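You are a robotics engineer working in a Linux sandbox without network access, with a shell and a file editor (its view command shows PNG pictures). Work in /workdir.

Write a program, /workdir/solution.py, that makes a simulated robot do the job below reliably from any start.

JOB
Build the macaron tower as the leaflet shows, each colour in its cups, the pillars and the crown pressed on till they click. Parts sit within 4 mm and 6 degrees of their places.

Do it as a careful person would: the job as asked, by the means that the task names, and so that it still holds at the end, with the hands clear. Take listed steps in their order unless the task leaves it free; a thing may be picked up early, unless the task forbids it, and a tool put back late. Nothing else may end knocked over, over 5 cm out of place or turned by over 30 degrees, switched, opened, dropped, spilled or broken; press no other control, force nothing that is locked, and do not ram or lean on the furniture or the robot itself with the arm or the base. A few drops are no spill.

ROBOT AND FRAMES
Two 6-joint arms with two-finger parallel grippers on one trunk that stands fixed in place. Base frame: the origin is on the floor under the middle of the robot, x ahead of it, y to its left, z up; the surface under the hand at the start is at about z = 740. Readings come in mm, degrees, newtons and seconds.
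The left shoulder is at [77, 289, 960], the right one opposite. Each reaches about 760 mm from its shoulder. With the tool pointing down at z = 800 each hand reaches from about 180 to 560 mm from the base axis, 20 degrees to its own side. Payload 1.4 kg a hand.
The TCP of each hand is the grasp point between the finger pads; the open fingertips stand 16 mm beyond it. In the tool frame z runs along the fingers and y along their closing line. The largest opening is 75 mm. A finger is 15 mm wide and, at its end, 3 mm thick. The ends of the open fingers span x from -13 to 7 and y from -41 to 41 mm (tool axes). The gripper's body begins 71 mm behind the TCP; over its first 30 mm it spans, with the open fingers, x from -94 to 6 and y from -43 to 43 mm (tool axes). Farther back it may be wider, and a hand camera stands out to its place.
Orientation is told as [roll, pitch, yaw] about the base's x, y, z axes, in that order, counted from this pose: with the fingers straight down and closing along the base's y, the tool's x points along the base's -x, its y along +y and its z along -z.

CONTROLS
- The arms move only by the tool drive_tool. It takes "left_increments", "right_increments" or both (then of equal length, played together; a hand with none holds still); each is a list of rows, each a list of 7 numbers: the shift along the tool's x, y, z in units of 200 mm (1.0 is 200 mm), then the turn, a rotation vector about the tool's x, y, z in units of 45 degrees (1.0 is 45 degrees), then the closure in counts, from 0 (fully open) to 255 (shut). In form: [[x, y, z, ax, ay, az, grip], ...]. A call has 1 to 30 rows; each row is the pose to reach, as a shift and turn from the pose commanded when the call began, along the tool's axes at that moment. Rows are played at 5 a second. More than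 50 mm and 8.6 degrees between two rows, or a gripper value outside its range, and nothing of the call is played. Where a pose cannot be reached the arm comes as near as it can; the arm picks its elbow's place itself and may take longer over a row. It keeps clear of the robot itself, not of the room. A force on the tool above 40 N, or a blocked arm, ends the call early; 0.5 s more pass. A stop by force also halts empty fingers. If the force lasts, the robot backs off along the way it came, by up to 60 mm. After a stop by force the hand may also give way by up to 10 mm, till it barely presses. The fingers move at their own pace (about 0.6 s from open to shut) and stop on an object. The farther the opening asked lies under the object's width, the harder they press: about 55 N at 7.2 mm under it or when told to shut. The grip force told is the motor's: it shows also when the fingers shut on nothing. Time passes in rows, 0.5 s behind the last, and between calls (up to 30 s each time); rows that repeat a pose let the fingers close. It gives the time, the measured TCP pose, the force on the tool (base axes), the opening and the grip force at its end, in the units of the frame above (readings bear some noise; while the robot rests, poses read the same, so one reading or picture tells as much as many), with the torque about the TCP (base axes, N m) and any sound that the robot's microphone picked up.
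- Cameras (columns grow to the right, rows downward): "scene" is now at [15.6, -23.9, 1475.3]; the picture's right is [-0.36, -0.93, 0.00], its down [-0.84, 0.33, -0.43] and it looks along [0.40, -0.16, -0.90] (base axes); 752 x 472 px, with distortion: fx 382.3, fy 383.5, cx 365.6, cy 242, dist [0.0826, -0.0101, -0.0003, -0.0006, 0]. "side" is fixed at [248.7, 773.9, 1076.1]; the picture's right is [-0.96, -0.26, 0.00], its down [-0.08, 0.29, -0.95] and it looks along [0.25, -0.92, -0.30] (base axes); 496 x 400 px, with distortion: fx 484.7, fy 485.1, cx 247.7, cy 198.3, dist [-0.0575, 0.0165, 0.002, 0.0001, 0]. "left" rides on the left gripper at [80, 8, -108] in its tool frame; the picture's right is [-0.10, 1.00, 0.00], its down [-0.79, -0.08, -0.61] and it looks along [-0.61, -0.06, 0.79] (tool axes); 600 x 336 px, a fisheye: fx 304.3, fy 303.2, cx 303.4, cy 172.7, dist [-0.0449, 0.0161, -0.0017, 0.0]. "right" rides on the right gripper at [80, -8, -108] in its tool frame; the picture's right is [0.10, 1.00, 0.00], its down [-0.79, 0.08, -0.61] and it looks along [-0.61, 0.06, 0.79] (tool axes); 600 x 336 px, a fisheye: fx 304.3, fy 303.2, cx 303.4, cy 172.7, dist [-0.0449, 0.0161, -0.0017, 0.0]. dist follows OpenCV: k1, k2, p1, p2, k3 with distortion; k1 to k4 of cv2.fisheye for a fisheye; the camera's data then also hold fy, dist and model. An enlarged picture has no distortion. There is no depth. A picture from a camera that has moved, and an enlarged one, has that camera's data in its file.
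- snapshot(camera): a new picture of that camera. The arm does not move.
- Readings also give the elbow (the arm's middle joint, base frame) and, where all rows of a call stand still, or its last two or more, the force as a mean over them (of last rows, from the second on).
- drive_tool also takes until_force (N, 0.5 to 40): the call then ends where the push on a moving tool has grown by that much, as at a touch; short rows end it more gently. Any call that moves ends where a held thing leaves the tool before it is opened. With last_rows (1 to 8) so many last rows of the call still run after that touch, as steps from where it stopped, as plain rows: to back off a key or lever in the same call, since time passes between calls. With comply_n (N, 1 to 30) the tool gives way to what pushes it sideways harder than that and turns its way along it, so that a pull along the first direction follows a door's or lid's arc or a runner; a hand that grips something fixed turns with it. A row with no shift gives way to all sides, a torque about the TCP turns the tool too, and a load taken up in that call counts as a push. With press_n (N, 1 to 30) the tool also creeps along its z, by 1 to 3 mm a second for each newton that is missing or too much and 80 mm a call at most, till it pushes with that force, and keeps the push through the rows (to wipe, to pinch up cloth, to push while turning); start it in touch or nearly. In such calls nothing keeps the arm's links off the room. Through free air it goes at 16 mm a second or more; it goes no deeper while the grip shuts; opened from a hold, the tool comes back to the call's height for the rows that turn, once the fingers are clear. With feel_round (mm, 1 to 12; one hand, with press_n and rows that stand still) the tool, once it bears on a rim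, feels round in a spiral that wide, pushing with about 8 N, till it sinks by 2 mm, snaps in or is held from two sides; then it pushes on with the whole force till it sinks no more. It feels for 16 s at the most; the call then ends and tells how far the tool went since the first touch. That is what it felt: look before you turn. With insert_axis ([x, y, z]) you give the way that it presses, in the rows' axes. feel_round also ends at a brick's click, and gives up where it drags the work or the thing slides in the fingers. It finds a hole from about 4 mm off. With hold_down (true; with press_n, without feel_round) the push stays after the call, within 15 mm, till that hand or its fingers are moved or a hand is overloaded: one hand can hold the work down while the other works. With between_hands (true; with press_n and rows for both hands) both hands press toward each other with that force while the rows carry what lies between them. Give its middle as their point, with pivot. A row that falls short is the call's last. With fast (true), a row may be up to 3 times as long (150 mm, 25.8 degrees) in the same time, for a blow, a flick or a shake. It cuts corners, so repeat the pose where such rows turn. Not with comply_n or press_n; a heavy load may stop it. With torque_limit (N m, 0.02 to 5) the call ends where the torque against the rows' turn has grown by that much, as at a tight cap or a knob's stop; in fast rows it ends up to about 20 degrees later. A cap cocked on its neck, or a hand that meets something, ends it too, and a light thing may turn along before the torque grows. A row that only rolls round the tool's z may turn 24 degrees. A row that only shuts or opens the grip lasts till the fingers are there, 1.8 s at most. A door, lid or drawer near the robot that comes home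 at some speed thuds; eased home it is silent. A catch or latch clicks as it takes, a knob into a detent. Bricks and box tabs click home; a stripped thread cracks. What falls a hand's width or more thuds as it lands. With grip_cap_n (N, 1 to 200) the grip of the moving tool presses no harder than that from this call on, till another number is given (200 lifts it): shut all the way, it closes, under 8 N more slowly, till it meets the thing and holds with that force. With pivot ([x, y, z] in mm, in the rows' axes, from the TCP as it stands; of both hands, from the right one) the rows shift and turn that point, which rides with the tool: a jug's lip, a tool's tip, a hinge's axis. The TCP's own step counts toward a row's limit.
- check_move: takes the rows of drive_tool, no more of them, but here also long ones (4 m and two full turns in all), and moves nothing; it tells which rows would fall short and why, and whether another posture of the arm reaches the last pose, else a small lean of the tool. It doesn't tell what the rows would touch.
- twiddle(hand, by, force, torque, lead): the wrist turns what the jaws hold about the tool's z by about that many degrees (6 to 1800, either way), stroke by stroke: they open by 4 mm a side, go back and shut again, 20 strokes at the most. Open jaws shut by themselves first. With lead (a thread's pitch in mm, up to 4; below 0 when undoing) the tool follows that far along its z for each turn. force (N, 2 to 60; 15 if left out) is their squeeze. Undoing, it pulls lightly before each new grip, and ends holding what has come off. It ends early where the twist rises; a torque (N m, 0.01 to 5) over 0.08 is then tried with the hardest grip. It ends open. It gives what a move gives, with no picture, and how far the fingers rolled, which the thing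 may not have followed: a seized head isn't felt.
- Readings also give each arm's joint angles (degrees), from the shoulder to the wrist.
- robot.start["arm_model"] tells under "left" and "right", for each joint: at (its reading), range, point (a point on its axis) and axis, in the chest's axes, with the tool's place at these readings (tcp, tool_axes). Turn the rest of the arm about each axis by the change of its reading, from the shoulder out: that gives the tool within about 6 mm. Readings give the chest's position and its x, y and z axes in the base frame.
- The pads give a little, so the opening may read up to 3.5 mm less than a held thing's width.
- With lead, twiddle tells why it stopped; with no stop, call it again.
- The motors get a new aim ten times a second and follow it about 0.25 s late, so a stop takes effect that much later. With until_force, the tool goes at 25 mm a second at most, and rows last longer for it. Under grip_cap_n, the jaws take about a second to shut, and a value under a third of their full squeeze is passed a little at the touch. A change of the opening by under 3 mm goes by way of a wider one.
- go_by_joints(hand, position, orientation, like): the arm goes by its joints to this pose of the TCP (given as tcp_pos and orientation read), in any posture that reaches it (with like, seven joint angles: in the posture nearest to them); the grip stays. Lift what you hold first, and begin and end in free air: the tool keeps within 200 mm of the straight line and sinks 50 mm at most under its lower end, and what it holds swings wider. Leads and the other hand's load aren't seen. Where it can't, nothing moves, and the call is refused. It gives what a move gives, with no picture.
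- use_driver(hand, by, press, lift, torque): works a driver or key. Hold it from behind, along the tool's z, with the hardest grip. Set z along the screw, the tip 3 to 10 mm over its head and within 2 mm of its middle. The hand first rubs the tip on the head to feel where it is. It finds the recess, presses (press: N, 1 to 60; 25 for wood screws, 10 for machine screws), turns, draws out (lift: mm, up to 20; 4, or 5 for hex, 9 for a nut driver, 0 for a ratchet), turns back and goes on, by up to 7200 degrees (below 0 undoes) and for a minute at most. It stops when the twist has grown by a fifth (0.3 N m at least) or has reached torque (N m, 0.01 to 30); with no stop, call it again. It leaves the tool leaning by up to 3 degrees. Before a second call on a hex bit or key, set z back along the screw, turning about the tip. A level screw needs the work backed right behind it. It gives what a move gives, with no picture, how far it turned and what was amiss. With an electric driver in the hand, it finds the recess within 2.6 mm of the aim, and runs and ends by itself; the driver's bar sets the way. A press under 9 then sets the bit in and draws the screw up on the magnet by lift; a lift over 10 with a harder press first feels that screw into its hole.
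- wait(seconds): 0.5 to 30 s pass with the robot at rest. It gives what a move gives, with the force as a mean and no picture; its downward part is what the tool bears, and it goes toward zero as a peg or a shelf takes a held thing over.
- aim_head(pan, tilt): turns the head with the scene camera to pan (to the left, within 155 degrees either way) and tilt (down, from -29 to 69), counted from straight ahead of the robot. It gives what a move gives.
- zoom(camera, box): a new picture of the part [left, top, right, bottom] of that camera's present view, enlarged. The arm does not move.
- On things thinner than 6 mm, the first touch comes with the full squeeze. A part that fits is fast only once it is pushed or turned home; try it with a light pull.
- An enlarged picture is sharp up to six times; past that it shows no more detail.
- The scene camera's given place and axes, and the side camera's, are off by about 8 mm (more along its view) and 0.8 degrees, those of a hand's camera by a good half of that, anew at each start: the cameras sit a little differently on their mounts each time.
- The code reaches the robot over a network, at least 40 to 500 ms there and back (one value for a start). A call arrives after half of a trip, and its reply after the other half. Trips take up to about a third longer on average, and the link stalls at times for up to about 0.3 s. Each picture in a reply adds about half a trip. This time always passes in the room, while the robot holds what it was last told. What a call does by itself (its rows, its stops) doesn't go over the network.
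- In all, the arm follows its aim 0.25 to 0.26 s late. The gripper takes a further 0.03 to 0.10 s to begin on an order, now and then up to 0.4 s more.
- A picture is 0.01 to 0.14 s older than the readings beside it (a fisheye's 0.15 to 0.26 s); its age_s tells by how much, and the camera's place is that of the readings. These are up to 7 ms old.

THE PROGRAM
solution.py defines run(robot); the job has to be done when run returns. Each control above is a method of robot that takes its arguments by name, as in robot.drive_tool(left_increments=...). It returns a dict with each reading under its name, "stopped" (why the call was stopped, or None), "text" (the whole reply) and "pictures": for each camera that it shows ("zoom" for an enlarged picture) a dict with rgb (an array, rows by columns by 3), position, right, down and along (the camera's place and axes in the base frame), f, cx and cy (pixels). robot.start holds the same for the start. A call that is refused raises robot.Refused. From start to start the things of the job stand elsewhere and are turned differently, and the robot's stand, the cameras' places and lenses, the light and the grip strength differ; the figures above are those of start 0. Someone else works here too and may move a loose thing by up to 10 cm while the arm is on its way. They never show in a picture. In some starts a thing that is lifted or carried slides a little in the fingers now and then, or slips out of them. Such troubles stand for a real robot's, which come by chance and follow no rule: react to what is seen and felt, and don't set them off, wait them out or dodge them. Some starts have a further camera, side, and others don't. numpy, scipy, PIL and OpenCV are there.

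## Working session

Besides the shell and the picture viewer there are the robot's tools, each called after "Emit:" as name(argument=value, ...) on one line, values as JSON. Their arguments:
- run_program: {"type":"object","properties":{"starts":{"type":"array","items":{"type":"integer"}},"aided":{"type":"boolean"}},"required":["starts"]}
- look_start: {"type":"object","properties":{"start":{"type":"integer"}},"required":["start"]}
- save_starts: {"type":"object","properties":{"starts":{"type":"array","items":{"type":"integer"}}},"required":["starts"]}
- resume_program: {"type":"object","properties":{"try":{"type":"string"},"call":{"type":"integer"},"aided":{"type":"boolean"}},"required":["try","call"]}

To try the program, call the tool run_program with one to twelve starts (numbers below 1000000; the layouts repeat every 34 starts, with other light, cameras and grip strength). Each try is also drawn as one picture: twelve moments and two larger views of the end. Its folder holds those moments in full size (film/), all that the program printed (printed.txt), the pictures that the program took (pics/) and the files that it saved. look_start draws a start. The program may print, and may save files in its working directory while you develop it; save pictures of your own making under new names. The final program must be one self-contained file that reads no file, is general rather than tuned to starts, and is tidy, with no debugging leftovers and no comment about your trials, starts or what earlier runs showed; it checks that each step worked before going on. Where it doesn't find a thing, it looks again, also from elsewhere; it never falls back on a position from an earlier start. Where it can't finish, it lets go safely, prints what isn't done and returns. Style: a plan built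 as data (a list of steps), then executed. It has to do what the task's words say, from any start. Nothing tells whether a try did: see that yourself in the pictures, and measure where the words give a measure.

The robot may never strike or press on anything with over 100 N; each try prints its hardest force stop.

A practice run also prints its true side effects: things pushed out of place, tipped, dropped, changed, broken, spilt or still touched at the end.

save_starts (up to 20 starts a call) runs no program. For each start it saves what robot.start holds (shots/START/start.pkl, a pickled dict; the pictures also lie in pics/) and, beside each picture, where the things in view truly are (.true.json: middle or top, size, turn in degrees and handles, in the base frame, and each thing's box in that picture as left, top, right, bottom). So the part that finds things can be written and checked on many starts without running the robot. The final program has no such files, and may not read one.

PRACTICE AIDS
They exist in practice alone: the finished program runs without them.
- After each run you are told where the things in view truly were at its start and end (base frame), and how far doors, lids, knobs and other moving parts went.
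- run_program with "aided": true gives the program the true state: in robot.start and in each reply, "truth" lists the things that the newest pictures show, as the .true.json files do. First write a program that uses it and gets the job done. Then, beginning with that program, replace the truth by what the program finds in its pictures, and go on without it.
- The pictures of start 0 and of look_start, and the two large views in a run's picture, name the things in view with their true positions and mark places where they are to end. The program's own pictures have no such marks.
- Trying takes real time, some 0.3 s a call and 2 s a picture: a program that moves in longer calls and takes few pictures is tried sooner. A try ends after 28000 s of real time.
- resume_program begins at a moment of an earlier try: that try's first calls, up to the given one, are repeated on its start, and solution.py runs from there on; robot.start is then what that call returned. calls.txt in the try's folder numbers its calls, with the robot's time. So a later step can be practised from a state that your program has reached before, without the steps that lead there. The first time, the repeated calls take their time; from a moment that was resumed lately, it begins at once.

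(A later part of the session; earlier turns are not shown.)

```bash
cd /workdir && cat dev/full.py dev/wrap.py dev/see.py dev/tr.py dev/calls.py dev/base.py dev/ed.py dev/rp.py dev/b5.py; ls runs; du -sh runs; df -h . | tail -1
```

```text
REPLAY, UPTO, STATE = None, 10**9, None
exec(open('/workdir/dev/cfg.py').read())
def pz(p): return None if p is None else (p.p.copy(), p.R.copy())
def zp(t): return None if t is None else Pose(*t)
def dump_state(b):
    r=b.room; ix=lambda t: None if t is None or t not in r.things else r.things.index(t)
    return dict(things=[(t.name,pz(t.pose),ix(t.host)) for t in r.things], furn=[pz(r.tray),pz(r.leaflet),pz(r.table)], half=r.table_half, top=r.unexplored_top,
        hands={h.name:dict(errors=h.errors,mount=pz(h.mount),cast=h.cast,grip=h.grip,load=ix(h.load),hold=pz(h.hold),aim=h.aim,slack=h.slack,bias=h.bias.copy()) for h in b.hands}, readings={k:v for k,v in b.hands[0].readings.items() if k.startswith(('left_','right_'))})
def load_state(b,s):
    r=b.room; r.things=[Thing(n,zp(p)) for n,p,_ in s['things']]
    for t,(_,_,h) in zip(r.things,s['things']): t.host=None if h is None else r.things[h]
    r.tray,r.leaflet,r.table=map(zp,s['furn']); r.table_half=s['half']; r.unexplored_top=s['top']
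    for h in b.hands:
        d=s['hands'][h.name]; h.errors,h.mount,h.cast,h.grip,h.hold,h.aim,h.slack=d['errors'],zp(d['mount']),d['cast'],d['grip'],zp(d['hold']),d['aim'],d['slack']
        h.bias=d.get('bias',np.zeros(6)).copy(); h.load=None if d['load'] is None else r.things[d['load']]
STATES={}; VIEWS={}; BUILDER=None
def trace(owner,name,before=None,after=None):
    f=owner[name] if isinstance(owner,dict) else getattr(owner,name)
    def g(*a,**k):
        c=before(*a,**k) if before else None
        try: r=f(*a,**k)
        except Trouble as e:
            if not getattr(e,'told',0): note('  !! TROUBLE in',name,':',e); e.told=1
            raise
        if after: after(r,c,*a,**k)
        return r
    owner.__setitem__(name,g) if isinstance(owner,dict) else setattr(owner,name,g)
def leanof(w): return round(float(np.degrees(np.arccos(-w.grasp.R[2,2]))))
def step_begin(b,step):
    STATES[len(REC.log)-1]=dict(dump_state(b),step=PLAN.index(step)); pickle.dump(STATES,open('states.pkl','wb')); note('STEP',PLAN.index(step),step,'t',max(e['r'].get('t') or 0 for e in REC.log[-5:]))
trace(Builder,'carry_out',step_begin)
trace(Builder,'take',lambda b,t,w: note(' take',t.name,t.pose.p,w.hand.name,'lean',leanof(w),'cost %.1f'%w.cost,'->',w.goal.p),lambda r,c,b,t,w: note('  held w',w.hand.opening,'off',(w.grasp@w.hand.hold).p))
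trace(Builder,'locate',lambda b,h,t,f:t.pose,lambda v,c,b,h,t,f: note('  located',t.name,c.change_to(t.pose)[[0,1,2,5]]))
trace(Builder,'sight_tower',lambda b,v,t:t.pose,lambda ok,c,b,v,t: note('  tower',t.name,c.change_to(t.pose)[[0,1,2,5]],'' if ok else 'NOT SEEN'))
trace(globals(),'review',lambda r,v:{t:t.pose.p for t in r.things},lambda _,c,r,v:[note('  MOVED',t.name,c[t],t.pose.p) for t in c if flat_distance(c[t],t.pose.p)>6])
trace(Builder,'attempt')
trace(Hand,'glide',None,lambda r,c,h,g,*a,**k: note('  touch',g.change_to(h.pose),'F',h.reading('contact_force')) if k.get('touching') else 0)
trace(Builder,'sight_load',lambda b,v: v.hand.hold,lambda r,c,b,v: note('  load',c.change_to(v.hand.hold)))
trace(Hand,'settle',lambda *a:len(REC.log),lambda r,c,h,g,*a,**k: note('  settled',len(REC.log)-c,g.change_to(h.pose)[:3]))
def after_look(v,c,h,*a,**k): VIEWS[len(REC.log)-1]=dump_state(BUILDER); pickle.dump(VIEWS,open('views.pkl','wb'))
trace(Hand,'look',None,after_look)
def after_call(r,c,h,control,**k):
    extra=[l for l in r.get('text','').split('\n') if l and not l.startswith(('t:','left_','right_','chest','head','left j','right j'))]
    if control=='drive_tool' and (extra or 'press_n' in k): note('  >>',{a:b for a,b in k.items() if 'incre' not in a and a!='insert_axis'},*extra,'at',h.pose.p,'F',h.reading('contact_force'))
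trace(Hand,'call',None,after_call)
if hasattr(Builder,'verdict'): trace(Builder,'verdict',lambda b,t,p: note('  VERDICT',t.name,p.change_to(t.pose)[[0,1,2,5]]))
exec(open('/workdir/dev/more.py').read())
def main(robot):
    global BUILDER, survey, PLAN_TODO
    b=BUILDER=Builder(robot)
    if STATE:
        s=pickle.load(open(f'/workdir/runs/{STATE[0]}/states.pkl','rb'))[STATE[1]]; load_state(b,s)
        todo=PLAN[s['step']:]
        if len(STATE)>2: todo=todo[:STATE[2]]
        for step in todo: b.carry_out(step)
    else: b.build()
    return b
run = wrapped(main, REPLAY, UPTO)


# ---- dev wrapper: logs replies, can replay an earlier try
import pickle, time, traceback, json, glob, os
np.set_printoptions(precision=1, suppress=True, linewidth=200)
class Rec:
    def __init__(s, robot, replay=None, upto=10**9):
        s.robot = robot; s.log = []; s.old = []; s.Refused = getattr(robot, 'Refused', type('R', (Exception,), {})); s.upto = upto
        if replay:
            s.old = pickle.load(open(f'/workdir/runs/{replay}/log.pkl', 'rb')); s.start = s.old[0]['r']
        else: s.start = robot.start
        s.log.append(dict(c='start', r=s.pack(s.start))); s.t0 = time.time(); s.inrobot = 0; s.truth = s.start.get('truth')
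    def pack(s, r):
        r = dict(r); r['pictures'] = {k: {**p, 'rgb': p['rgb'] if isinstance(p['rgb'], bytes) else cv2.imencode('.png', p['rgb'])[1].tobytes()} for k, p in (r.get('pictures') or {}).items()}; return r
    def __getattr__(s, c):
        def f(**k):
            n = len(s.log); t = time.time()
            if n < len(s.old) and n <= s.upto:
                assert s.old[n]['c'] == c, (n, c, s.old[n]['c'])
                s.log.append(s.old[n]); r = dict(s.old[n]['r'])
                r['pictures'] = {a: {**p, 'rgb': cv2.imdecode(np.frombuffer(p['rgb'], 'u1'), 1)} for a, p in r['pictures'].items()}
            else:
                if s.robot is None: raise SystemExit('replay over')
                r = getattr(s.robot, c)(**k); s.log.append(dict(c=c, k=k, r=s.pack(r)))
            s.inrobot += time.time() - t
            if r.get('truth'): s.truth = r['truth']
            return r
        return f
    def save(s):
        pickle.dump(s.log, open('log.pkl', 'wb')); print('calls', len(s.log), 'wall %.0f in robot %.0f' % (time.time() - s.t0, s.inrobot))
REC = None
def note(*a): print(f'[{len(REC.log)-1 if REC else 0}]', *a, file=NOTES, flush=True)
import sys
NOTES = sys.stdout
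def setup(robot):
    room, readings = Room(), dict(robot.start)
    hands = {name: Hand(robot, name, readings, room) for name in SIDE}
    hands['left'].other, hands['right'].other = hands['right'], hands['left']
    return room, hands
def wrapped(main, replay=None, upto=10**9):
    def run(robot):
        global REC, NOTES
        REC = Rec(robot, replay, upto); NOTES = open('notes.txt', 'w')
        try: main(REC)
        except Exception as e: traceback.print_exc(file=NOTES); NOTES.flush(); print('EXC',repr(e))
        finally: REC.save()
    return run
# usage: see.py RUN call [call...]  : pictures of a try with the model drawn in
exec(open('/workdir/dev/off.py').read())
src=open('/workdir/dev/full.py').read();exec(src[src.index('def pz'):src.index('STATES={}')])
class FakeRobot:
    def __init__(s,start): s.start=start
_L={}
def state_at(run,call):
    if run not in _L: _L[run]=load(run),pickle.load(open(f'/workdir/runs/{run}/views.pkl','rb'))
    L,V=_L[run];s=V[call];b=Builder(FakeRobot(dict(s['readings'])));load_state(b,s)
    e=L[call];h=[h for h in b.hands if h.name==e['k']['camera']][0]
    v=View(unpack(pic(e)),h)
    if h.load: h.load.pose=v.tool@h.hold
    return b,v,e
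def annotated(run,call,k=1.5):
    b,v,e=state_at(run,call)
    im=cv2.resize(v.rgb[...,::-1].clip(0,255).astype('u1'),None,fx=k,fy=k,interpolation=cv2.INTER_CUBIC)
    for t in b.room.things:
        if v.camera.local(t.pose.p)[2]>0:
            for u in (v.project(t.pose.at(outline_of(v,t.name,t.pose)[0]))+.5)*k-.5:
                if abs(u).max()<3000: cv2.circle(im,(int(u[0]*8),int(u[1]*8)),6,(0,0,255),-1,cv2.LINE_AA,3)
    cv2.putText(im,f'{run} {call}',(5,18),0,.55,(0,255,255),1);return im
if __name__=='__main__' and len(sys.argv)>2:
    ims=[];run=None
    for a in sys.argv[1:]:
        if '_' in a: run=a
        else: ims.append(annotated(run,int(a),1.25))
    sheet(ims,min(2,len(ims)))
import pickle,sys
L=pickle.load(open(f'/workdir/runs/{sys.argv[1]}/log.pkl','rb'));names=sys.argv[2].split(',');a=int(sys.argv[3]) if len(sys.argv)>3 else 0;b=int(sys.argv[4]) if len(sys.argv)>4 else 10**9
t=0;last={}
for i,e in enumerate(L):
    t=e['r'].get('t') or t
    T=e['r'].get('truth') or []
    T=T['things'] if isinstance(T,dict) else T
    if a<=i<=b and e['c'] in('snapshot','zoom'):
        o=[(x['name'][:6],[int(v) for v in x['centre']],x['yaw'],x['tilt']) for x in T if any(n in x['name'] for n in names)]
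        o=[x for x in o if x not in last.get('all',[])];last.setdefault('all',[]).extend(o)
        if o: print(i,'t',t,*o)
import pickle,sys,numpy as np
np.set_printoptions(precision=1,suppress=True,linewidth=220)
L=pickle.load(open(f'/workdir/runs/{sys.argv[1]}/log.pkl','rb'));a,b=int(sys.argv[2]),int(sys.argv[3])
for i,e in enumerate(L):
    if a<=i<=b:
        r=e['r'];k=e.get('k',{});h='left' if 'left_increments' in k or k.get('camera')=='left' else 'right'
        opts={x:y for x,y in k.items() if 'increments' not in x}
        extra=[l for l in r.get('text','').split('\n') if not l.startswith(('t:','left_','right_','chest','head','left j','right j'))]
        if e['c'] in('snapshot','zoom'): print(i,e['c'],h);continue
        print(i,e['c'],h,len(k.get(h+'_increments',[])),opts or '','t',r.get('t'),r.get(h+'_tcp_pos'),'q',np.array(r[h+'_joint angles'])[[0,1,3,4,5,6]],'F',r.get(h+'_contact_force'),'w',r.get(h+'_grip_width'),r.get(h+'_grasp_force'),*extra)
import glob,pickle,json,sys
exec("".join(open(f).read() for f in sorted(glob.glob("/workdir/src/*.py"))+["/workdir/dev/wrap.py"]))
np.set_printoptions(precision=2,suppress=True,linewidth=200)
def load(run): return pickle.load(open(f'/workdir/runs/{run}/log.pkl','rb'))
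def truth(s):
    T={}
    for f in glob.glob(f'/workdir/shots/{s%34}/pics/*.true.json'):
        for t in json.load(open(f))['things']: T[(t['name'],tuple(t['centre']))]=t
    return [(n.replace(' display macaron','').replace('tower ',''),Pose([*c[:2],t['foot_top_z'][0]],about_z(t['yaw']))) for (n,c),t in T.items()]
def readpose(l,h): return Pose(l[h+'_tcp_pos'],Rotation.from_euler('xyz',l[h+'_orientation'],degrees=True).as_matrix()@TOOL_DOWN)
def pic(e): return list(e['r']['pictures'].values())[0]
def draw(view,items,im=None):
    im=view.rgb[...,::-1].astype('u1').copy() if im is None else im
    for n,p in items:
        P,N=outline_of(view,n,p)
        for u in view.project(p.at(P)):
            if abs(u).max()<3000: cv2.circle(im,(int(u[0]*8),int(u[1]*8)),7,(0,0,255),-1,cv2.LINE_AA,3)
    return im

def sub(p,*pairs):
    p='/workdir/src/'+p;s=open(p).read()
    for a,b in pairs:
        assert a in s,(p,a)
        s=s.replace(a,b)
    open(p,'w').write(s)
def cut(p,a,b,new):
    p='/workdir/src/'+p;s=open(p).read();i=s.index(a);j=s.index(b,i+1) if b else len(s);open(p,'w').write(s[:i]+new+s[j:])
exec(open('/workdir/dev/base.py').read())
def replay(run,tail,upto=10**9):
    global REC
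    g=globals();exec(open(tail).read(),g);REC=Rec(None,run,upto)
    try: return g['main'](REC)
    except (SystemExit,Trouble,AssertionError) as e:
        tb=e.__traceback__;L={}
        while tb:
            for k,v in tb.tb_frame.f_locals.items(): L.setdefault(k,v)
            tb=tb.tb_next
        print('ended:',repr(e));return L
def crop(v,P,half,size=300,items=()):
    u=v.project(P);k=half*v.scale(P);f=size/(2*k);M=np.array([[f,0,size/2-f*u[0]],[0,f,size/2-f*u[1]]])
    im=cv2.warpAffine(np.ascontiguousarray(v.rgb[...,::-1]),M,(size,size),flags=cv2.INTER_CUBIC).clip(0,255).astype('u1')
    for n,p in items:
        for w in v.project(p.at(outline_of(v,n,p)[0]))@M[:,:2].T+M[:,2]:
            if abs(w).max()<3000: cv2.circle(im,(int(w[0]*8),int(w[1]*8)),7,(0,0,255),-1,cv2.LINE_AA,3)
    return im
def sheet(ims,n,out='/workdir/dev/t.png'):
    ims=list(ims);h=max(i.shape[0] for i in ims);w=max(i.shape[1] for i in ims)
    ims=[cv2.copyMakeBorder(i,0,h-i.shape[0],0,w-i.shape[1],0) for i in ims]
    while len(ims)%n: ims.append(ims[0]*0)
    cv2.imwrite(out,np.vstack([np.hstack(ims[i:i+n]) for i in range(0,len(ims),n)]))
exec(open('/workdir/dev/off.py').read())
room,H,views,shots=pickle.load(open('dev/c31.pkl','rb'))
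base=room.one('base');base.pose=Pose(base.pose.p, about_z(-90 + wrap(base.pose.yaw + 90, 60)))
hands=[H['right'],H['left']]
def lean(w): return round(float(np.degrees(np.arccos(-w.grasp.R[2,2]))))
for step in PLAN:
    t0=time.time()
    for k in range(4):
        goal=place_for(step,room)
        thing=min((t for t in room.all(step[1]) if not t.built),key=lambda t:flat_distance(t.pose.p,goal.p))
        P=Planner(hands,thing,[t for t in room.things if t is not thing]);w=P.direct(goal);d=bool(w)
        w=w or P.nearer(room,goal)
        if not w: print(step,'FAIL',thing.pose.p);break
        print(step,'direct' if d else 'stage',w.hand.name,lean(w),round(w.cost,1),thing.pose.p,w.goal.p,round(time.time()-t0,1))
        thing.pose=w.goal
        if d: break
    thing.pose=goal;thing.host=room.one(step[2])
003_start0
004_start0
005_start11
006_start0
007_start0
008_start0
009_start0
010_start0
010_start1
010_start4
011_start0
011_start31
012_start24
012_start31
013_start31
014_start31
015_start0
015_start31
016_start0
016_start31
017_start0
017_start14
017_start31
442M	runs
/dev/vda        252G  2.5G   79G   3% /
```

View /workdir/start0/pics/000_scene.png

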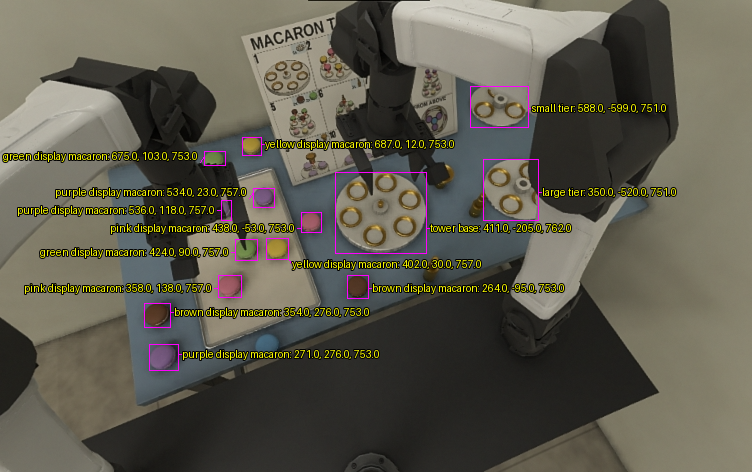

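View /workdir/dev/leaflet.png

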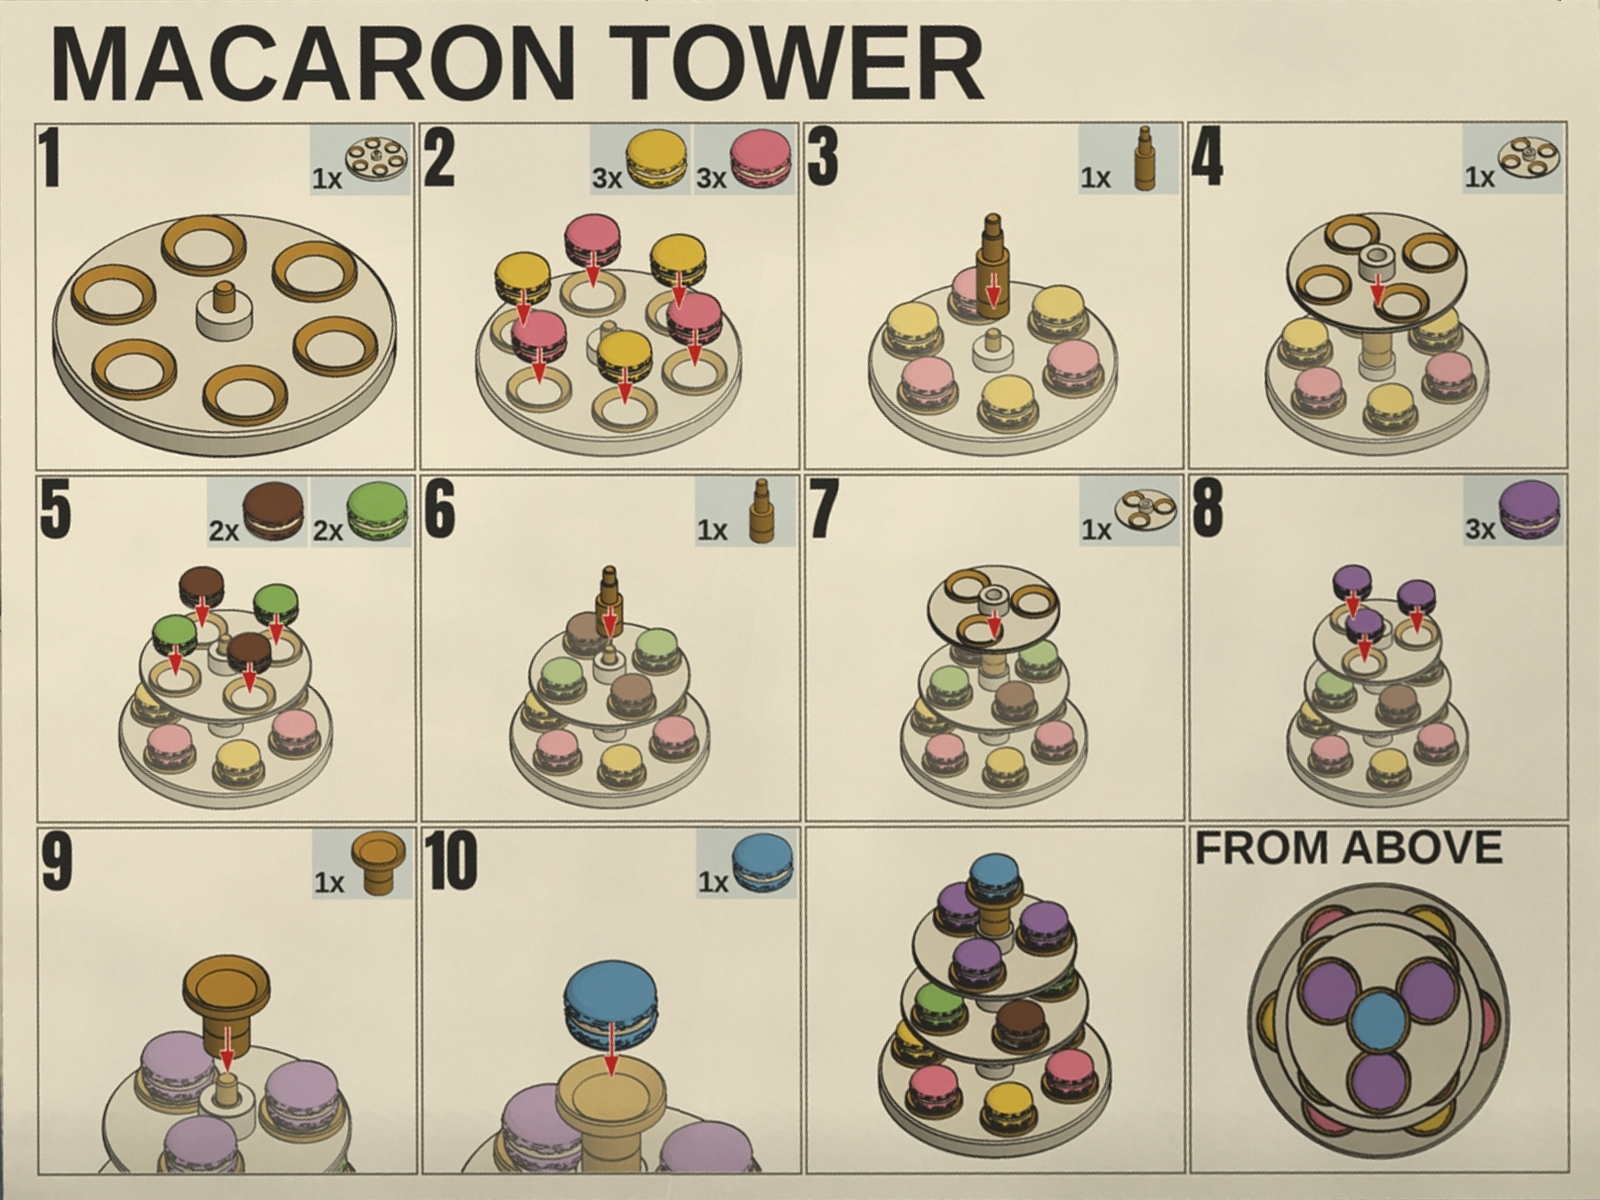

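```bash
cd /workdir && cat dev/off.py; cut -c1-170 runs/017_start0/notes.txt | sed -n 1,175p
```

```text
exec(open('/workdir/dev/rp.py').read())
def unpack(p): return {**p,'rgb':cv2.imdecode(np.frombuffer(p['rgb'],'u1'),1)} if isinstance(p['rgb'],bytes) else p
def offline(run,last=None):
    """Runs the survey's computations on the pictures of a logged try."""
    L=load(run);rd=dict(L[0]['r']);room=Room();H={h:Hand(None,h,rd,room) for h in SIDE};H['left'].other,H['right'].other=H['right'],H['left']
    views=[];shots=[];S=[];seen=set()
    for i,e in enumerate(L[1:],1):
        rd.update({k:v for k,v in e['r'].items() if k.startswith(('left_','right_'))})
        if e['c'] in('zoom','snapshot'):
            h=e['k']['camera'];hand=H[h];v=View(unpack(list(e['r']['pictures'].values())[0]),hand);v.call=i
            if e['k'].get('box')==FINGER_BOX and h not in seen: hand.mount,err=fit_mount(v,hand.mount)
            elif e['c']=='snapshot' and (last is None or i<=last):
                if h not in seen: hand.cast=colour_cast(v);v.balance(hand.cast);seen.add(h)
                views.append(v);f=sight_base(v)
                if f:
                    if not room.things: room.things.append(Thing('base',Pose([*f.pose.p[:2],TABLE],about_z(f.pose.yaw))))
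                    S.append((v,room.things[0],f));calibrate(room,S,views) if sum(s[0].hand is hand for s in S) in(1,5) else 0
            else: shots.append(v)
    calibrate(room,S,views)
    for _ in range(2):
        find_furniture(room,views);find_missing(room,views);S=list(sightings_of(room,views));calibrate(room,S,views)
    find_furniture(room,views);room.unexplored_top=TABLE
    for v in shots: v.place()
    return room,H,views,shots,S
def versus(room,s):
    T=truth(s);P=[(min((t for t in room.things if t.name==n),key=lambda t:flat_distance(t.pose.p,p.p)).pose.p,p.p,n) for n,p in T if room.all(n)]
    A,B=np.array([p[0] for p in P]),np.array([p[1] for p in P])
    x=least_squares(lambda x:((A-A.mean(0))@about_z(x[2]).T+A.mean(0)+[x[0],x[1],0]-B)[:,:2].ravel(),np.zeros(3),loss='soft_l1')
    return x.x,x.fun.reshape(-1,2),[p[2] for p in P]
[46] STEP 0 ('fill', 'pink', 'base', 0) t 84.0
[46]  take pink [430.4 -40.5 739.5] right lean 0 cost 0.5 -> [ 406.3 -262.1  757.9]
[49]   located pink [-0.6  1.6  2.6 -0.1]
[50]   settled 0 [-0.5  0.5  0.5]
[51]   touch [-0.1 -0.3 -0.1  0.1  0.1  0.1] F [-3.8 -1.9  2.5]
[53]   held w 40.1 off [0.2 0.1 0.1]
[55]   load [-2.7  0.1 -2.   0.1  0.5 -0. ]
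[55]   tower base [0.1 0.2 1.5 0. ] 
[56]   settled 0 [ 0.   0.3 -0.1]
[57]   touch [ 0.3 -0.1  0.5 -0.1 -0.1 -0.3] F [-0.4  0.7  1.3]
[60]   located pink [-1.3 -0.5  0.2 -0.1]
[60]   tower base [-0.  -0.6  0.5 -0. ] 
[60]   VERDICT pink [-0.9 -0.1  0.2 -0.3]
[60] STEP 1 ('fill', 'yellow', 'base', 60) t 124.5
[60]  take yellow [391.9  42.4 743.9] right lean 0 cost 1.5 -> [ 465.9 -229.6  759.9]
[62]   located yellow [-2.3 -0.3  2.2 -0. ]
[63]   settled 0 [1.4 0.7 0.5]
[64]   touch [-0.8 -1.3 -1.2 -0.1  0.2 -0. ] F [-0.9 -1.3  0.3]
[66]   held w 40.0 off [0.  1.3 1.2]
[68]   load [-0.6  0.4 -4.2  0.4 -2.7  0.7]
[68]   tower base [ 0.2  0.2  0.7 -0.2] 
[69]   settled 0 [ 1.3 -0.4  2. ]
[70]   touch [-0.2  0.8  2.1  0.1 -0.3 -0.1] F [-3.1  0.   2.7]
[77]   !! TROUBLE in locate : the yellow is not where it was
[77]  take yellow [676.1  32.4 736.9] left lean 50 cost 31.1 -> [355. -36. 740.]
[82]   located yellow [ 4.8 -4.3 -3.6  1.5]
[85]   settled 2 [-0.5  0.1 -0.1]
[86]   touch [ 2.1 -0.9  5.3 -0.  -0.6  0.1] F [-2.8  2.2  1. ]
[88]   held w 39.6 off [-1.7  1.6 -5.3]
[90]   MOVED long pillar [ 232.8 -236.8  740.2] [ 230.8 -254.8  742.4]
[90]   load [-0.4 -0.1  0.6  0.   0.8 -0.1]
[91]   settled 0 [ 0.5 -0.8  0.4]
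[92]   touch [ 2.5 -2.1  3.1 -0.9 -0.8 -0.1] F [-0.5 -0.1  1.4]
[94]  take yellow [357.9 -38.5 743.2] right lean 0 cost 0.4 -> [ 466.  -229.5  760.6]
[97]   located yellow [-3.8  2.  -0.1  0.2]
[98]   settled 0 [0.8 0.1 0.7]
[99]   touch [ 0.6  0.2  0.7  0.2 -0.1 -0. ] F [ 0.  -0.9  0.7]
[101]   held w 39.5 off [-0.5 -0.5 -0.7]
[103]   load [-7.2  0.4  5.   0.5 11.5 -2.1]
[103]   tower base [-0.4 -0.1 -0.4 -0.1] 
[108]   settled 4 [5.1 0.5 7.3]
[109]   touch [ 6.6  0.9 14.4  0.3 -1.6 -0.2] F [-2.9 -0.9 19.8]
[116]   located yellow [-4.8 -5.9  0.6  0.1]
[116]   tower base [-0.3  0.6  0.1  0.8] 
[116]   VERDICT yellow [ 2.4 -6.4 15.2  0.2]
[116] STEP 2 ('fill', 'pink', 'base', 120) t 229.3
[116]  take pink [344.9 149.8 744.5] right lean 20 cost 3.8 -> [ 466.4 -160.3  760.3]
[119]   located pink [-1.3  1.6  3.2 -0. ]
[120]   settled 0 [-0.4 -0.2  0.4]
[121]   touch [-0.3  0.5  0.8  0.1  0.1 -0.1] F [ 0.3 -0.5 -0.1]
[123]   held w 39.5 off [-0.2 -0.3 -0.8]
[125]   load [-2.6 -0.1 -2.5 -0.  -0.2  0. ]
[125]   tower base [ 0.6 -0.9 -0.1 -0.6] 
[126]   settled 0 [ 0.8 -0.4  1.6]
[127]   touch [ 0.6  0.2  1.2  0.1 -0.  -0.2] F [ 0.1 -0.1  0.9]
[130]   located pink [-2.  -0.4 -2.1 -0.1]
[130]   tower base [-0.1  0.5  0.5  0.1] 
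[130]   VERDICT pink [-1.3 -0.8 -1.4  0.1]
[130] STEP 3 ('fill', 'yellow', 'base', 180) t 254.3
[130]  take yellow [552.7 251.4 738.9] left lean 20 cost 8.5 -> [ 408.9 -126.1  760.7]
[133]   located yellow [ 0.2 -2.5 -2.4  0. ]
[134]   settled 0 [0.1 1.5 1.2]
[135]   touch [ 0.1  0.6  0.7 -0.1 -0.1  0.2] F [0.7 0.9 0.5]
[137]   held w 40.0 off [ 0.2 -0.3 -0.7]
[139]   MOVED long pillar [ 230.8 -254.8  742.4] [ 227.9 -239.6  738.5]
[139]   load [-1.9 -0.1 -0.9 -0.   0.7  0. ]
[139]   tower base [-2.2  1.4 -1.9 -0. ] 
[141]   settled 1 [-0.6  0.7 -2. ]
[142]   touch [ 0.2 -0.3  2.5 -0.3 -0.2  0.1] F [-1.6  0.6  0.2]
[150]   !! TROUBLE in locate : the yellow is not where it was
Traceback (most recent call last):
  File "solution.py", line 1647, in run
    try: main(REC)
         ~~~~^^^^^
  File "solution.py", line 1706, in main
    else: b.build()
          ~~~~~~~^^
  File "solution.py", line 1597, in build
    self.carry_out(step)
    ~~~~~~~~~~~~~~^^^^^^
  File "solution.py", line 1671, in g
    try: r=f(*a,**k)
           ~^^^^^^^^
  File "solution.py", line 1587, in carry_out
    return self.attempt(step)
           ~~~~~~~~~~~~^^^^^^
  File "solution.py", line 1671, in g
    try: r=f(*a,**k)
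           ~^^^^^^^^
  File "solution.py", line 1550, in attempt
    thing = loose[0]
            ~~~~~^^^
IndexError: list index out of range
```

```bash
cd /workdir && cut -c1-190 runs/017_start31/notes.txt | grep -v "settled\|touch" | sed -n 45,140p; python3 dev/see.py 017_start0 49 55 60 68 73 139
```

```text
[119]   tower base [0. 0. 0. 0.] NOT SEEN
[124]   located pink [-0.2 -0.3 -1.7  0.2]
[124]   tower base [0. 0. 0. 0.] NOT SEEN
[124]   VERDICT pink [ 0.   0.7 -1.2  0.3]
[124] STEP 5 ('fill', 'yellow', 'base', 300) t 253.4
[124]  take yellow [595.5 212.8 735.6] left lean 20 cost 12.3 -> [355.  20. 744.]
[127]   located yellow [ 0.8 -0.6 -1.1 -0.1]
[131]   held w 39.9 off [ 1.7 -0.5  0.9]
[133]   load [-0.7 -0.3 -0.5 -0.1  0.1  0.1]
[137]  take yellow [354.2  20.4 744.7] right lean 0 cost 0.8 -> [ 244.7 -302.4  761. ]
[140]   located yellow [-1.   5.1  0.7  0.2]
[144]   held w 39.6 off [ 0.   0.  -1.2]
[146]   load [-0.8  0.1 -0.8  0.  -0.  -0. ]
[146]   tower base [ 3.9 -1.4 -1.1  0.2] 
[151]   located yellow [-3.9 -3.   3.7  0.1]
[151]   tower base [0. 0. 0. 0.] NOT SEEN
[151]   VERDICT yellow [-5.4 -2.9  3.3 -0. ]
[151] STEP 6 ('press', 'long pillar', 'base') t 310.2
[151]  take long pillar [ 426.2 -191.5  739.8] right lean 0 cost 1.1 -> [ 283.3 -245.3  772. ]
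[154]   located long pillar [0.8 1.4 0.2 0.1]
[158]   held w 24.3 off [ 0.7  0.1 -1.3]
[160]   load [-1.4 -0.1 -0.5 -0.   0.1  0. ]
[160]   tower base [0. 0. 0. 0.] NOT SEEN
[165]   >> {'press_n': 25} heard: snap at [ 283.1 -245.8  815.5] F [-1.8  1.9 23.8]
[168]   located long pillar [-0.7  0.3  0.2 -0. ]
[168]   tower base [0. 0. 0. 0.] NOT SEEN
[168]   VERDICT long pillar [ 1.   0.4 -3.  -0.3]
[168] STEP 7 ('stack', 'large tier', 'long pillar') t 338.8
[168]  take large tier [ 294.4 -617.   740.1] right lean 0 cost 0.8 -> [ 284.3 -244.9  823. ]
[171]   located large tier [ 2.  -0.5  1.9 -0.1]
[178]   held w 31.3 off [ 0.9  1.5 -0.5]
[180]   load [-0.8 -0.3 -0.3  0.3  1.1  0. ]
[180]   tower long pillar [0. 0. 0. 0.] NOT SEEN
[190]   located large tier [-1.5 -0.5  0.6  0. ]
[190]   tower long pillar [0. 0. 0. 0.] NOT SEEN
[190]   VERDICT large tier [-1.3 -0.   2.5 -0.1]
[190] STEP 8 ('fill', 'green', 'large tier', 45) t 374.9
[190]  take green [428.3 -35.2 740.3] right lean 0 cost 4.5 -> [ 333.2 -258.9  829.4]
[193]   located green [-1.5 -5.6  2.9  0.2]
[198]   held w 41.8 off [0.9 0.1 3.3]
[200]   load [-0.9  0.1  0.1  0.   0.4  0. ]
[200]   tower large tier [ 0.8 -0.5  0.  -0.2] 
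[206]   located green [-1.6  3.  -0.4 -0.1]
[206]   tower large tier [-1.2  0.2 -0.1  4.8] 
[206]   VERDICT green [-0.1 -0.2 -0.1  0.1]
[206] STEP 9 ('fill', 'brown', 'large tier', 135) t 404.2
[206]  take brown [221.4 132.5 744.8] right lean 0 cost 4.9 -> [ 292.7 -194.2  829.3]
[208]   located brown [ 0.7  0.8  1.1 -0.1]
[213]   held w 39.5 off [0.4 0.  0.3]
[215]   load [-0.5  0.1 -1.   0.  -0.  -0. ]
[215]   tower large tier [ 0.4 -0.1  0.2 -0.1] 
[225]   !! TROUBLE in locate : the brown is not where it was
[225]  take brown [619.1   1.8 737.3] right lean 38 cost 9.8 -> [299.  20. 744.]
[227]   located brown [-0.6  2.6  2.8  0.2]
[234]   held w 39.7 off [-3.7 -2.1 -8.1]
[236]   load [-1.9  0.1 -4.4  0.1  2.8 -1.5]
[242]  take brown [298.3  21.4 746.4] right lean 0 cost 0.6 -> [ 293.2 -194.3  829.5]
[244]   located brown [ 0.9  0.4 -0.7  0.1]
[250]   held w 39.8 off [-0.6 -0.4  0.6]
[252]   load [-4.7  0.4  3.5  0.4 16.  -1.9]
[252]   tower large tier [-0.1 -0.1  0.1 -0. ] 
[265]   !! TROUBLE in locate : the brown is not where it was
Traceback (most recent call last):
  File "solution.py", line 1647, in run
    try: main(REC)
         ~~~~^^^^^
  File "solution.py", line 1706, in main
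    else: b.build()
          ~~~~~~~^^
  File "solution.py", line 1597, in build
    self.carry_out(step)
    ~~~~~~~~~~~~~~^^^^^^
  File "solution.py", line 1671, in g
    try: r=f(*a,**k)
           ~^^^^^^^^
  File "solution.py", line 1587, in carry_out
    return self.attempt(step)
           ~~~~~~~~~~~~^^^^^^
  File "solution.py", line 1671, in g
    try: r=f(*a,**k)
           ~^^^^^^^^
  File "solution.py", line 1550, in attempt
    thing = loose[0]
            ~~~~~^^^
IndexError: list index out of range
```

View /workdir/dev/t.png

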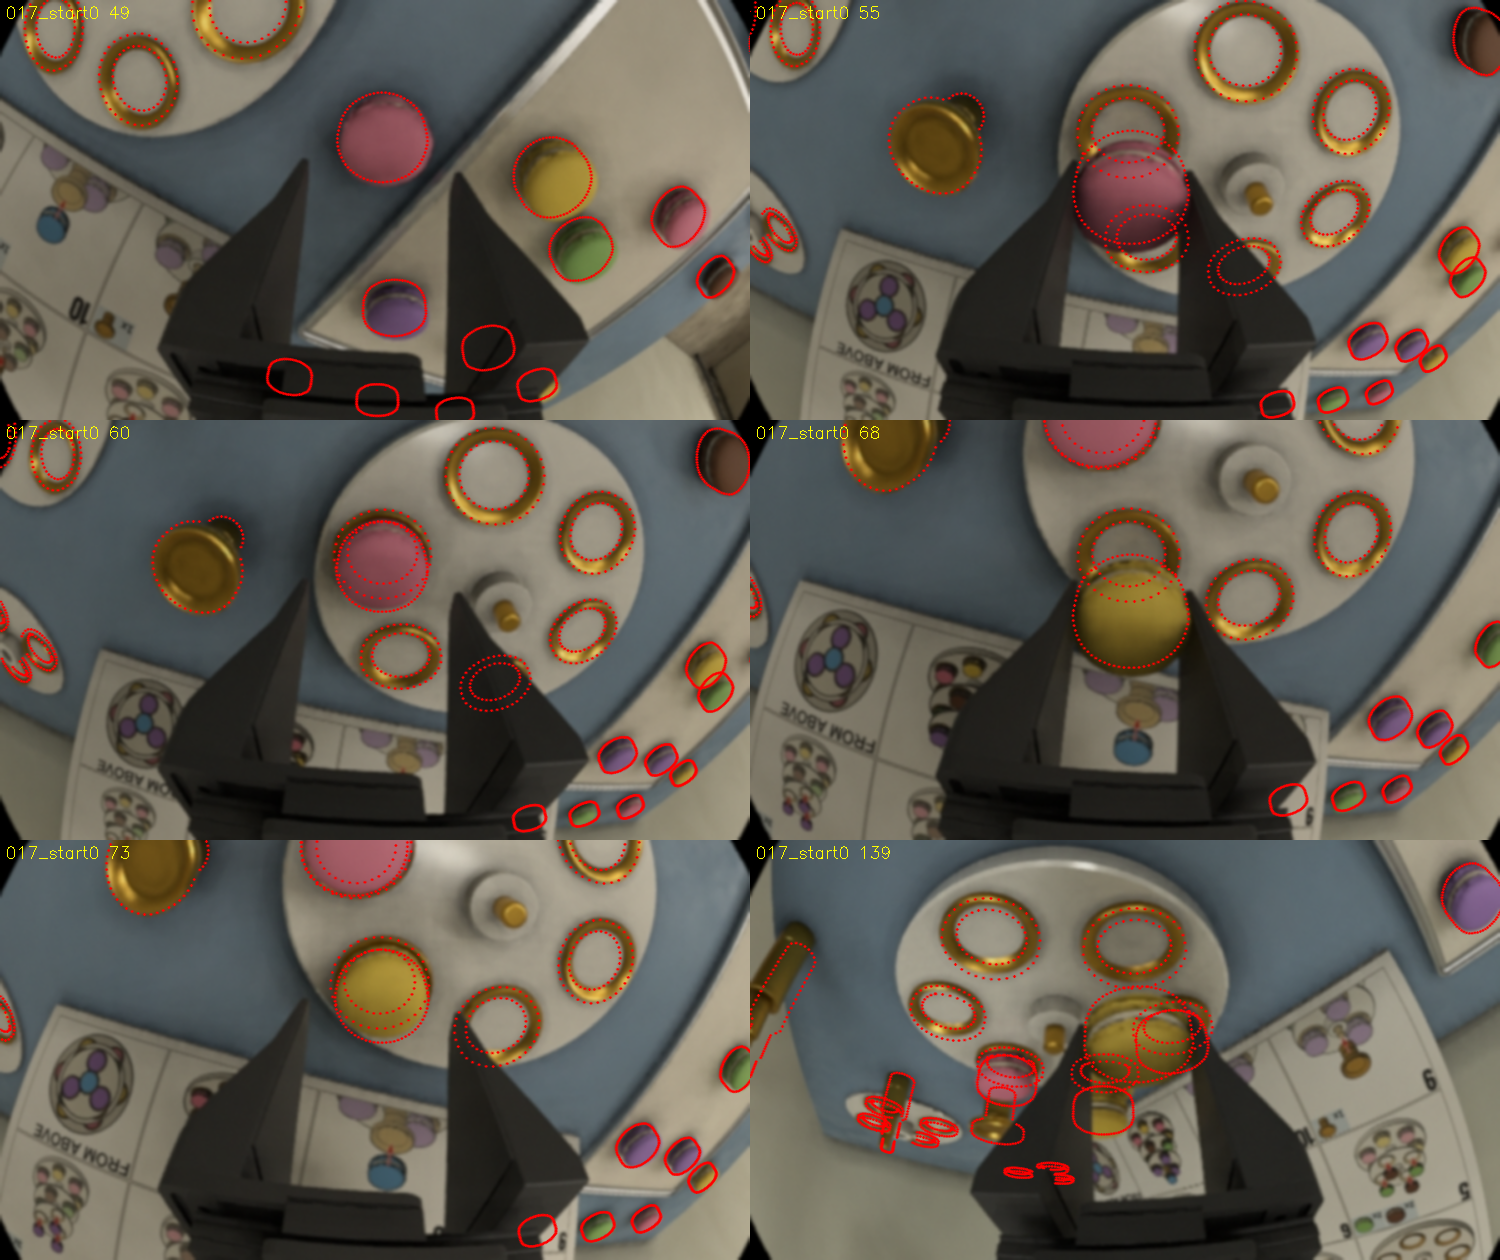

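```bash
cd /workdir && cat dev/b6.py; cat dev/b7.py; python3 dev/b6.py 017_start31 226 233;  python3 dev/b6.py 017_start0 80 92
```

```text
exec(open('/workdir/dev/off.py').read())
L=load(sys.argv[1]);h='right';a,b=int(sys.argv[2]),int(sys.argv[3])
cmd=readpose(L[0]['r'],h);q0=inverse(h,cmd);qm0=q0
for i,e in enumerate(L):
    k=e.get('k',{})
    if e['c']=='drive_tool' and h+'_increments' in k:
        r=k[h+'_increments'][-1];cmd=cmd@Pose(np.array(r[:3])*200,turn(np.array(r[3:6])*45))
        q=inverse(h,cmd);qm=inverse(h,readpose(e['r'],h))
        if a<=i<=b: print(i,len(k[h+'_increments']),'dcmd',q-q0,'dq',qm-qm0,'lag',q-qm)
        q0,qm0=q,qm
exec(open('/workdir/dev/off.py').read())
for run in ('016_start0','016_start31','015_start0'):
    L=load(run);h='right';D=[];E=[];last=None
    for i,e in enumerate(L):
        if e['c']=='drive_tool':
            p=readpose(e['r'],h);f=inverse(h,p);c=np.array(e['r'][h+'_joint angles'])[[0,1,3,4,5,6]]
            if last is None or np.abs(c-last).max()>.15: D.append(f-c);E.append(forward(h,c).change_to(p))
            last=c
    print(run,len(D),'fine-coarse sd',np.std(D,0),'pose sd',np.std(E,0),np.mean(E,0))
L=load('016_start0');cmd=readpose(L[0]['r'],h)
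for i,e in enumerate(L):
    k=e.get('k',{})
    if e['c']=='drive_tool' and h+'_increments' in k:
        r=k[h+'_increments'][-1];cmd=cmd@Pose(np.array(r[:3])*200,turn(np.array(r[3:6])*45))
        if 13<i<31: print(i,inverse(h,cmd)-np.array(e['r'][h+'_joint angles'])[[0,1,3,4,5,6]],readpose(e['r'],h).change_to(cmd))
226 18 dcmd [  0.4   95.8  -73.85 -45.58  -1.08 -73.41] dq [  0.68  97.67 -76.68 -44.38  -1.07 -72.53] lag [ 0.21 -0.22 -4.76  5.14  0.07 -0.2 ]
228 6 dcmd [ 0.17  2.63  2.54 -4.73  0.76 -0.05] dq [ 0.03  4.11 -0.55 -2.87  0.33  0.01] lag [ 0.35 -1.7  -1.67  3.28  0.5  -0.26]
229 3 dcmd [ 0.   -1.76  1.41 -0.91  0.06 -0.  ] dq [ 0.12 -0.13  1.29 -1.5   0.49 -0.37] lag [ 0.23 -3.33 -1.55  3.86  0.07  0.11]
230 4 dcmd [ 0.   -0.96  0.25  0.69 -0.56  0.5 ] dq [ 0.01 -0.74  0.56  0.1  -0.3   0.24] lag [ 0.22 -3.55 -1.86  4.45 -0.19  0.37]
231 3 dcmd [ 0.   -0.26 -0.03  0.02  0.   -0.  ] dq [-0.   -0.78  0.63 -0.24 -0.05  0.08] lag [ 0.22 -3.04 -2.52  4.7  -0.14  0.28]
232 5 dcmd [-0.    2.16  0.   -1.81 -0.   -0.5 ] dq [-0.01  0.38 -0.1  -1.4  -0.02 -0.22] lag [ 0.23 -1.26 -2.42  4.3  -0.12 -0.  ]
233 1 dcmd [0. 0. 0. 0. 0. 0.] dq [ 0.04  0.66 -0.7   0.35 -0.17  0.02] lag [ 0.19 -1.91 -1.72  3.95  0.05 -0.02]
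```

```bash
cd /workdir && sed -i "s/h='right';a,b/h=sys.argv[4] if len(sys.argv)>4 else 'right';a,b/; s/'lag',q-qm/'lag',q-qm,'q',qm.round(0)/" dev/b6.py && python3 dev/b6.py 017_start0 76 92 left; python3 dev/b6.py 017_start31 124 136 left; python3 dev/calls.py 017_start31 226 234
```

```text
80 1 dcmd [0. 0. 0. 0. 0. 0.] dq [-0.12 -0.34  0.44 -0.01  0.03 -0.02] lag [-0.08 -0.06 -0.12  0.17 -0.22 -0.19] q [-38.   4.  95.  78.  90. -17.]
81 24 dcmd [ 59.31  69.55 -55.99 -61.26 -20.17   0.52] dq [ 59.09  68.92 -54.78 -61.42 -20.26   0.06] lag [ 0.14  0.57 -1.32  0.33 -0.12  0.28] q [ 21.  73.  40.  17.  70. -17.]
83 6 dcmd [ 0.47  6.22 -4.32 -3.72  1.35  1.4 ] dq [ 0.4   5.94 -5.16 -3.59  0.85  1.15] lag [ 0.21  0.85 -0.48  0.2   0.38  0.52] q [ 21.  79.  35.  13.  70. -16.]
84 4 dcmd [0.   0.05 0.88 0.69 0.16 0.11] dq [0.02 0.34 0.6  0.63 0.36 0.31] lag [ 0.19  0.55 -0.21  0.25  0.18  0.32] q [ 21.  79.  36.  14.  71. -16.]
85 3 dcmd [ 0.   -1.32  0.   -0.54  0.    0.  ] dq [ 0.03 -0.38  0.26 -0.33  0.05  0.06] lag [ 0.15 -0.38 -0.47  0.04  0.13  0.26] q [ 21.  79.  36.  13.  71. -16.]
86 5 dcmd [-0.    2.47 -0.92 -0.88  0.   -0.5 ] dq [ 0.07  0.99 -0.86 -0.76  0.23 -0.14] lag [ 0.08  1.1  -0.52 -0.07 -0.11 -0.09] q [ 21.  80.  35.  13.  71. -16.]
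87 1 dcmd [0. 0. 0. 0. 0. 0.] dq [-0.02  0.21 -0.09 -0.2  -0.12 -0.04] lag [ 0.1   0.88 -0.43  0.12  0.01 -0.06] q [ 21.  80.  35.  12.  71. -16.]
88 7 dcmd [ 0.   -6.15 -1.12  5.86  0.   -0.  ] dq [-0.05 -4.61 -0.19  5.06 -0.1  -0.06] lag [ 0.15 -0.66 -1.35  0.93  0.11  0.01] q [ 21.  75.  35.  17.  71. -16.]
89 15 dcmd [ 29.97 -48.59  96.35 -49.52  22.02  19.11] dq [ 30.13 -48.38  94.61 -47.66  22.26  18.93] lag [-0.   -0.87  0.38 -0.92 -0.13  0.19] q [ 52.  27. 129. -30.  93.   3.]
91 6 dcmd [-0.36  7.68  2.07 -9.57 -0.58 -0.68] dq [-0.16  6.16  1.85 -9.13 -0.31 -0.35] lag [-0.21  0.66  0.6  -1.37 -0.4  -0.15] q [ 51.  33. 131. -39.  93.   3.]
92 5 dcmd [ 0.    2.    0.16 -2.37  0.56  0.  ] dq [-0.09  1.99  0.53 -3.92 -0.02 -0.09] lag [-0.12  0.67  0.22  0.19  0.18 -0.05] q [ 51.  35. 132. -43.  93.   3.]
126 18 dcmd [ 48.34  56.65 -42.11 -35.    -1.7   14.02] dq [ 48.38  55.23 -40.96 -34.76  -1.69  14.19] lag [ 0.18  0.74 -0.6  -0.08 -0.12  0.23] q [10. 60. 54. 44. 88. -8.]
128 6 dcmd [-0.35  3.26  2.9  -5.58  0.61 -0.66] dq [-0.16  2.96  2.36 -5.46  0.23 -0.14] lag [-0.02  1.04 -0.05 -0.2   0.26 -0.3 ] q [ 9. 63. 56. 39. 89. -8.]
129 5 dcmd [ 0.    0.99  0.34 -1.32  0.    0.  ] dq [-0.07  0.94  0.85 -1.69 -0.01 -0.07] lag [ 0.05  1.09 -0.57  0.17  0.28 -0.23] q [ 9. 64. 57. 37. 89. -8.]
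130 1 dcmd [0. 0. 0. 0. 0. 0.] dq [-0.02  0.05 -0.11  0.14  0.13 -0.21] lag [ 0.07  1.05 -0.46  0.03  0.14 -0.02] q [ 9. 64. 57. 37. 89. -8.]
131 7 dcmd [-0.   -5.3  -3.25  7.33  0.    0.  ] dq [ 0.04 -3.02 -3.3   7.12  0.07  0.09] lag [ 0.02 -1.24 -0.41  0.25  0.08 -0.11] q [ 9. 61. 54. 44. 89. -8.]
132 14 dcmd [ 34.96 -29.75  53.12 -23.54   1.71   5.16] dq [ 34.78 -30.23  52.51 -22.99   1.72   5.13] lag [ 0.2  -0.76  0.2  -0.3   0.06 -0.08] q [ 44.  31. 106.  21.  90.  -3.]
134 6 dcmd [-0.45  5.49  2.21 -6.38 -0.74 -0.67] dq [-0.17  3.95  2.46 -6.3  -0.33 -0.35] lag [-0.08  0.77 -0.05 -0.38 -0.35 -0.4 ] q [ 44.  35. 109.  15.  90.  -3.]
135 5 dcmd [-0.    1.45  0.29 -1.73 -0.   -0.04] dq [ 0.05  1.49  0.2  -1.59 -0.01 -0.05] lag [-0.13  0.73  0.04 -0.52 -0.34 -0.39] q [ 44.  36. 109.  13.  90.  -4.]
136 1 dcmd [0. 0. 0. 0. 0. 0.] dq [-0.03  0.   -0.    0.01 -0.18 -0.22] lag [-0.1   0.73  0.04 -0.53 -0.16 -0.18] q [ 44.  36. 109.  13.  90.  -4.]
226 drive_tool right 18  t 442.8 [620.7, 4.2, 804.8] q [29.4 70.  41.3 28.9 93.4 -1. ] F [-2.3, -1.9, 1.0] w 54.8 0.0
227 snapshot right
228 drive_tool right 6  t 445.0 [621.6, 4.0, 769.9] q [29.5 74.2 40.6 26.2 93.7 -1. ] F [-3.6, -2.1, 0.7] w 54.8 0.1
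229 drive_tool right 3  t 446.3 [621.8, 3.7, 766.3] q [29.6 74.  42.  24.6 94.1 -1.4] F [1.2, 0.9, -1.4] w 54.8 0.0
230 drive_tool right 4  t 447.8 [620.8, 4.5, 770.4] q [29.6 73.2 42.7 24.6 93.9 -1.1] F [2.8, 0.7, -1.8] w 54.8 0.2
231 drive_tool right 3  t 449.0 [621.2, 4.9, 775.3] q [29.6 72.4 43.3 24.4 93.9 -1. ] F [5.2, 3.1, -0.3] w 54.8 0.1
232 drive_tool right 5  t 450.7 [625.1, 6.9, 774.8] q [29.6 72.8 43.3 22.9 93.9 -1.2] F [-2.2, -1.3, 0.5] w 54.8 0.1
233 drive_tool right 1 {'grip_cap_n': 25} t 452.4 [624.5, 7.6, 771.4] q [29.6 73.5 42.4 23.4 93.6 -1.2] F [-4.2, -1.7, 0.9] w 39.7 22.2
234 drive_tool right 7  t 454.4 [622.6, 6.6, 816.5] q [29.7 69.1 40.9 29.3 93.8 -1.3] F [5.2, 2.0, -1.1] w 39.7 22.6
```

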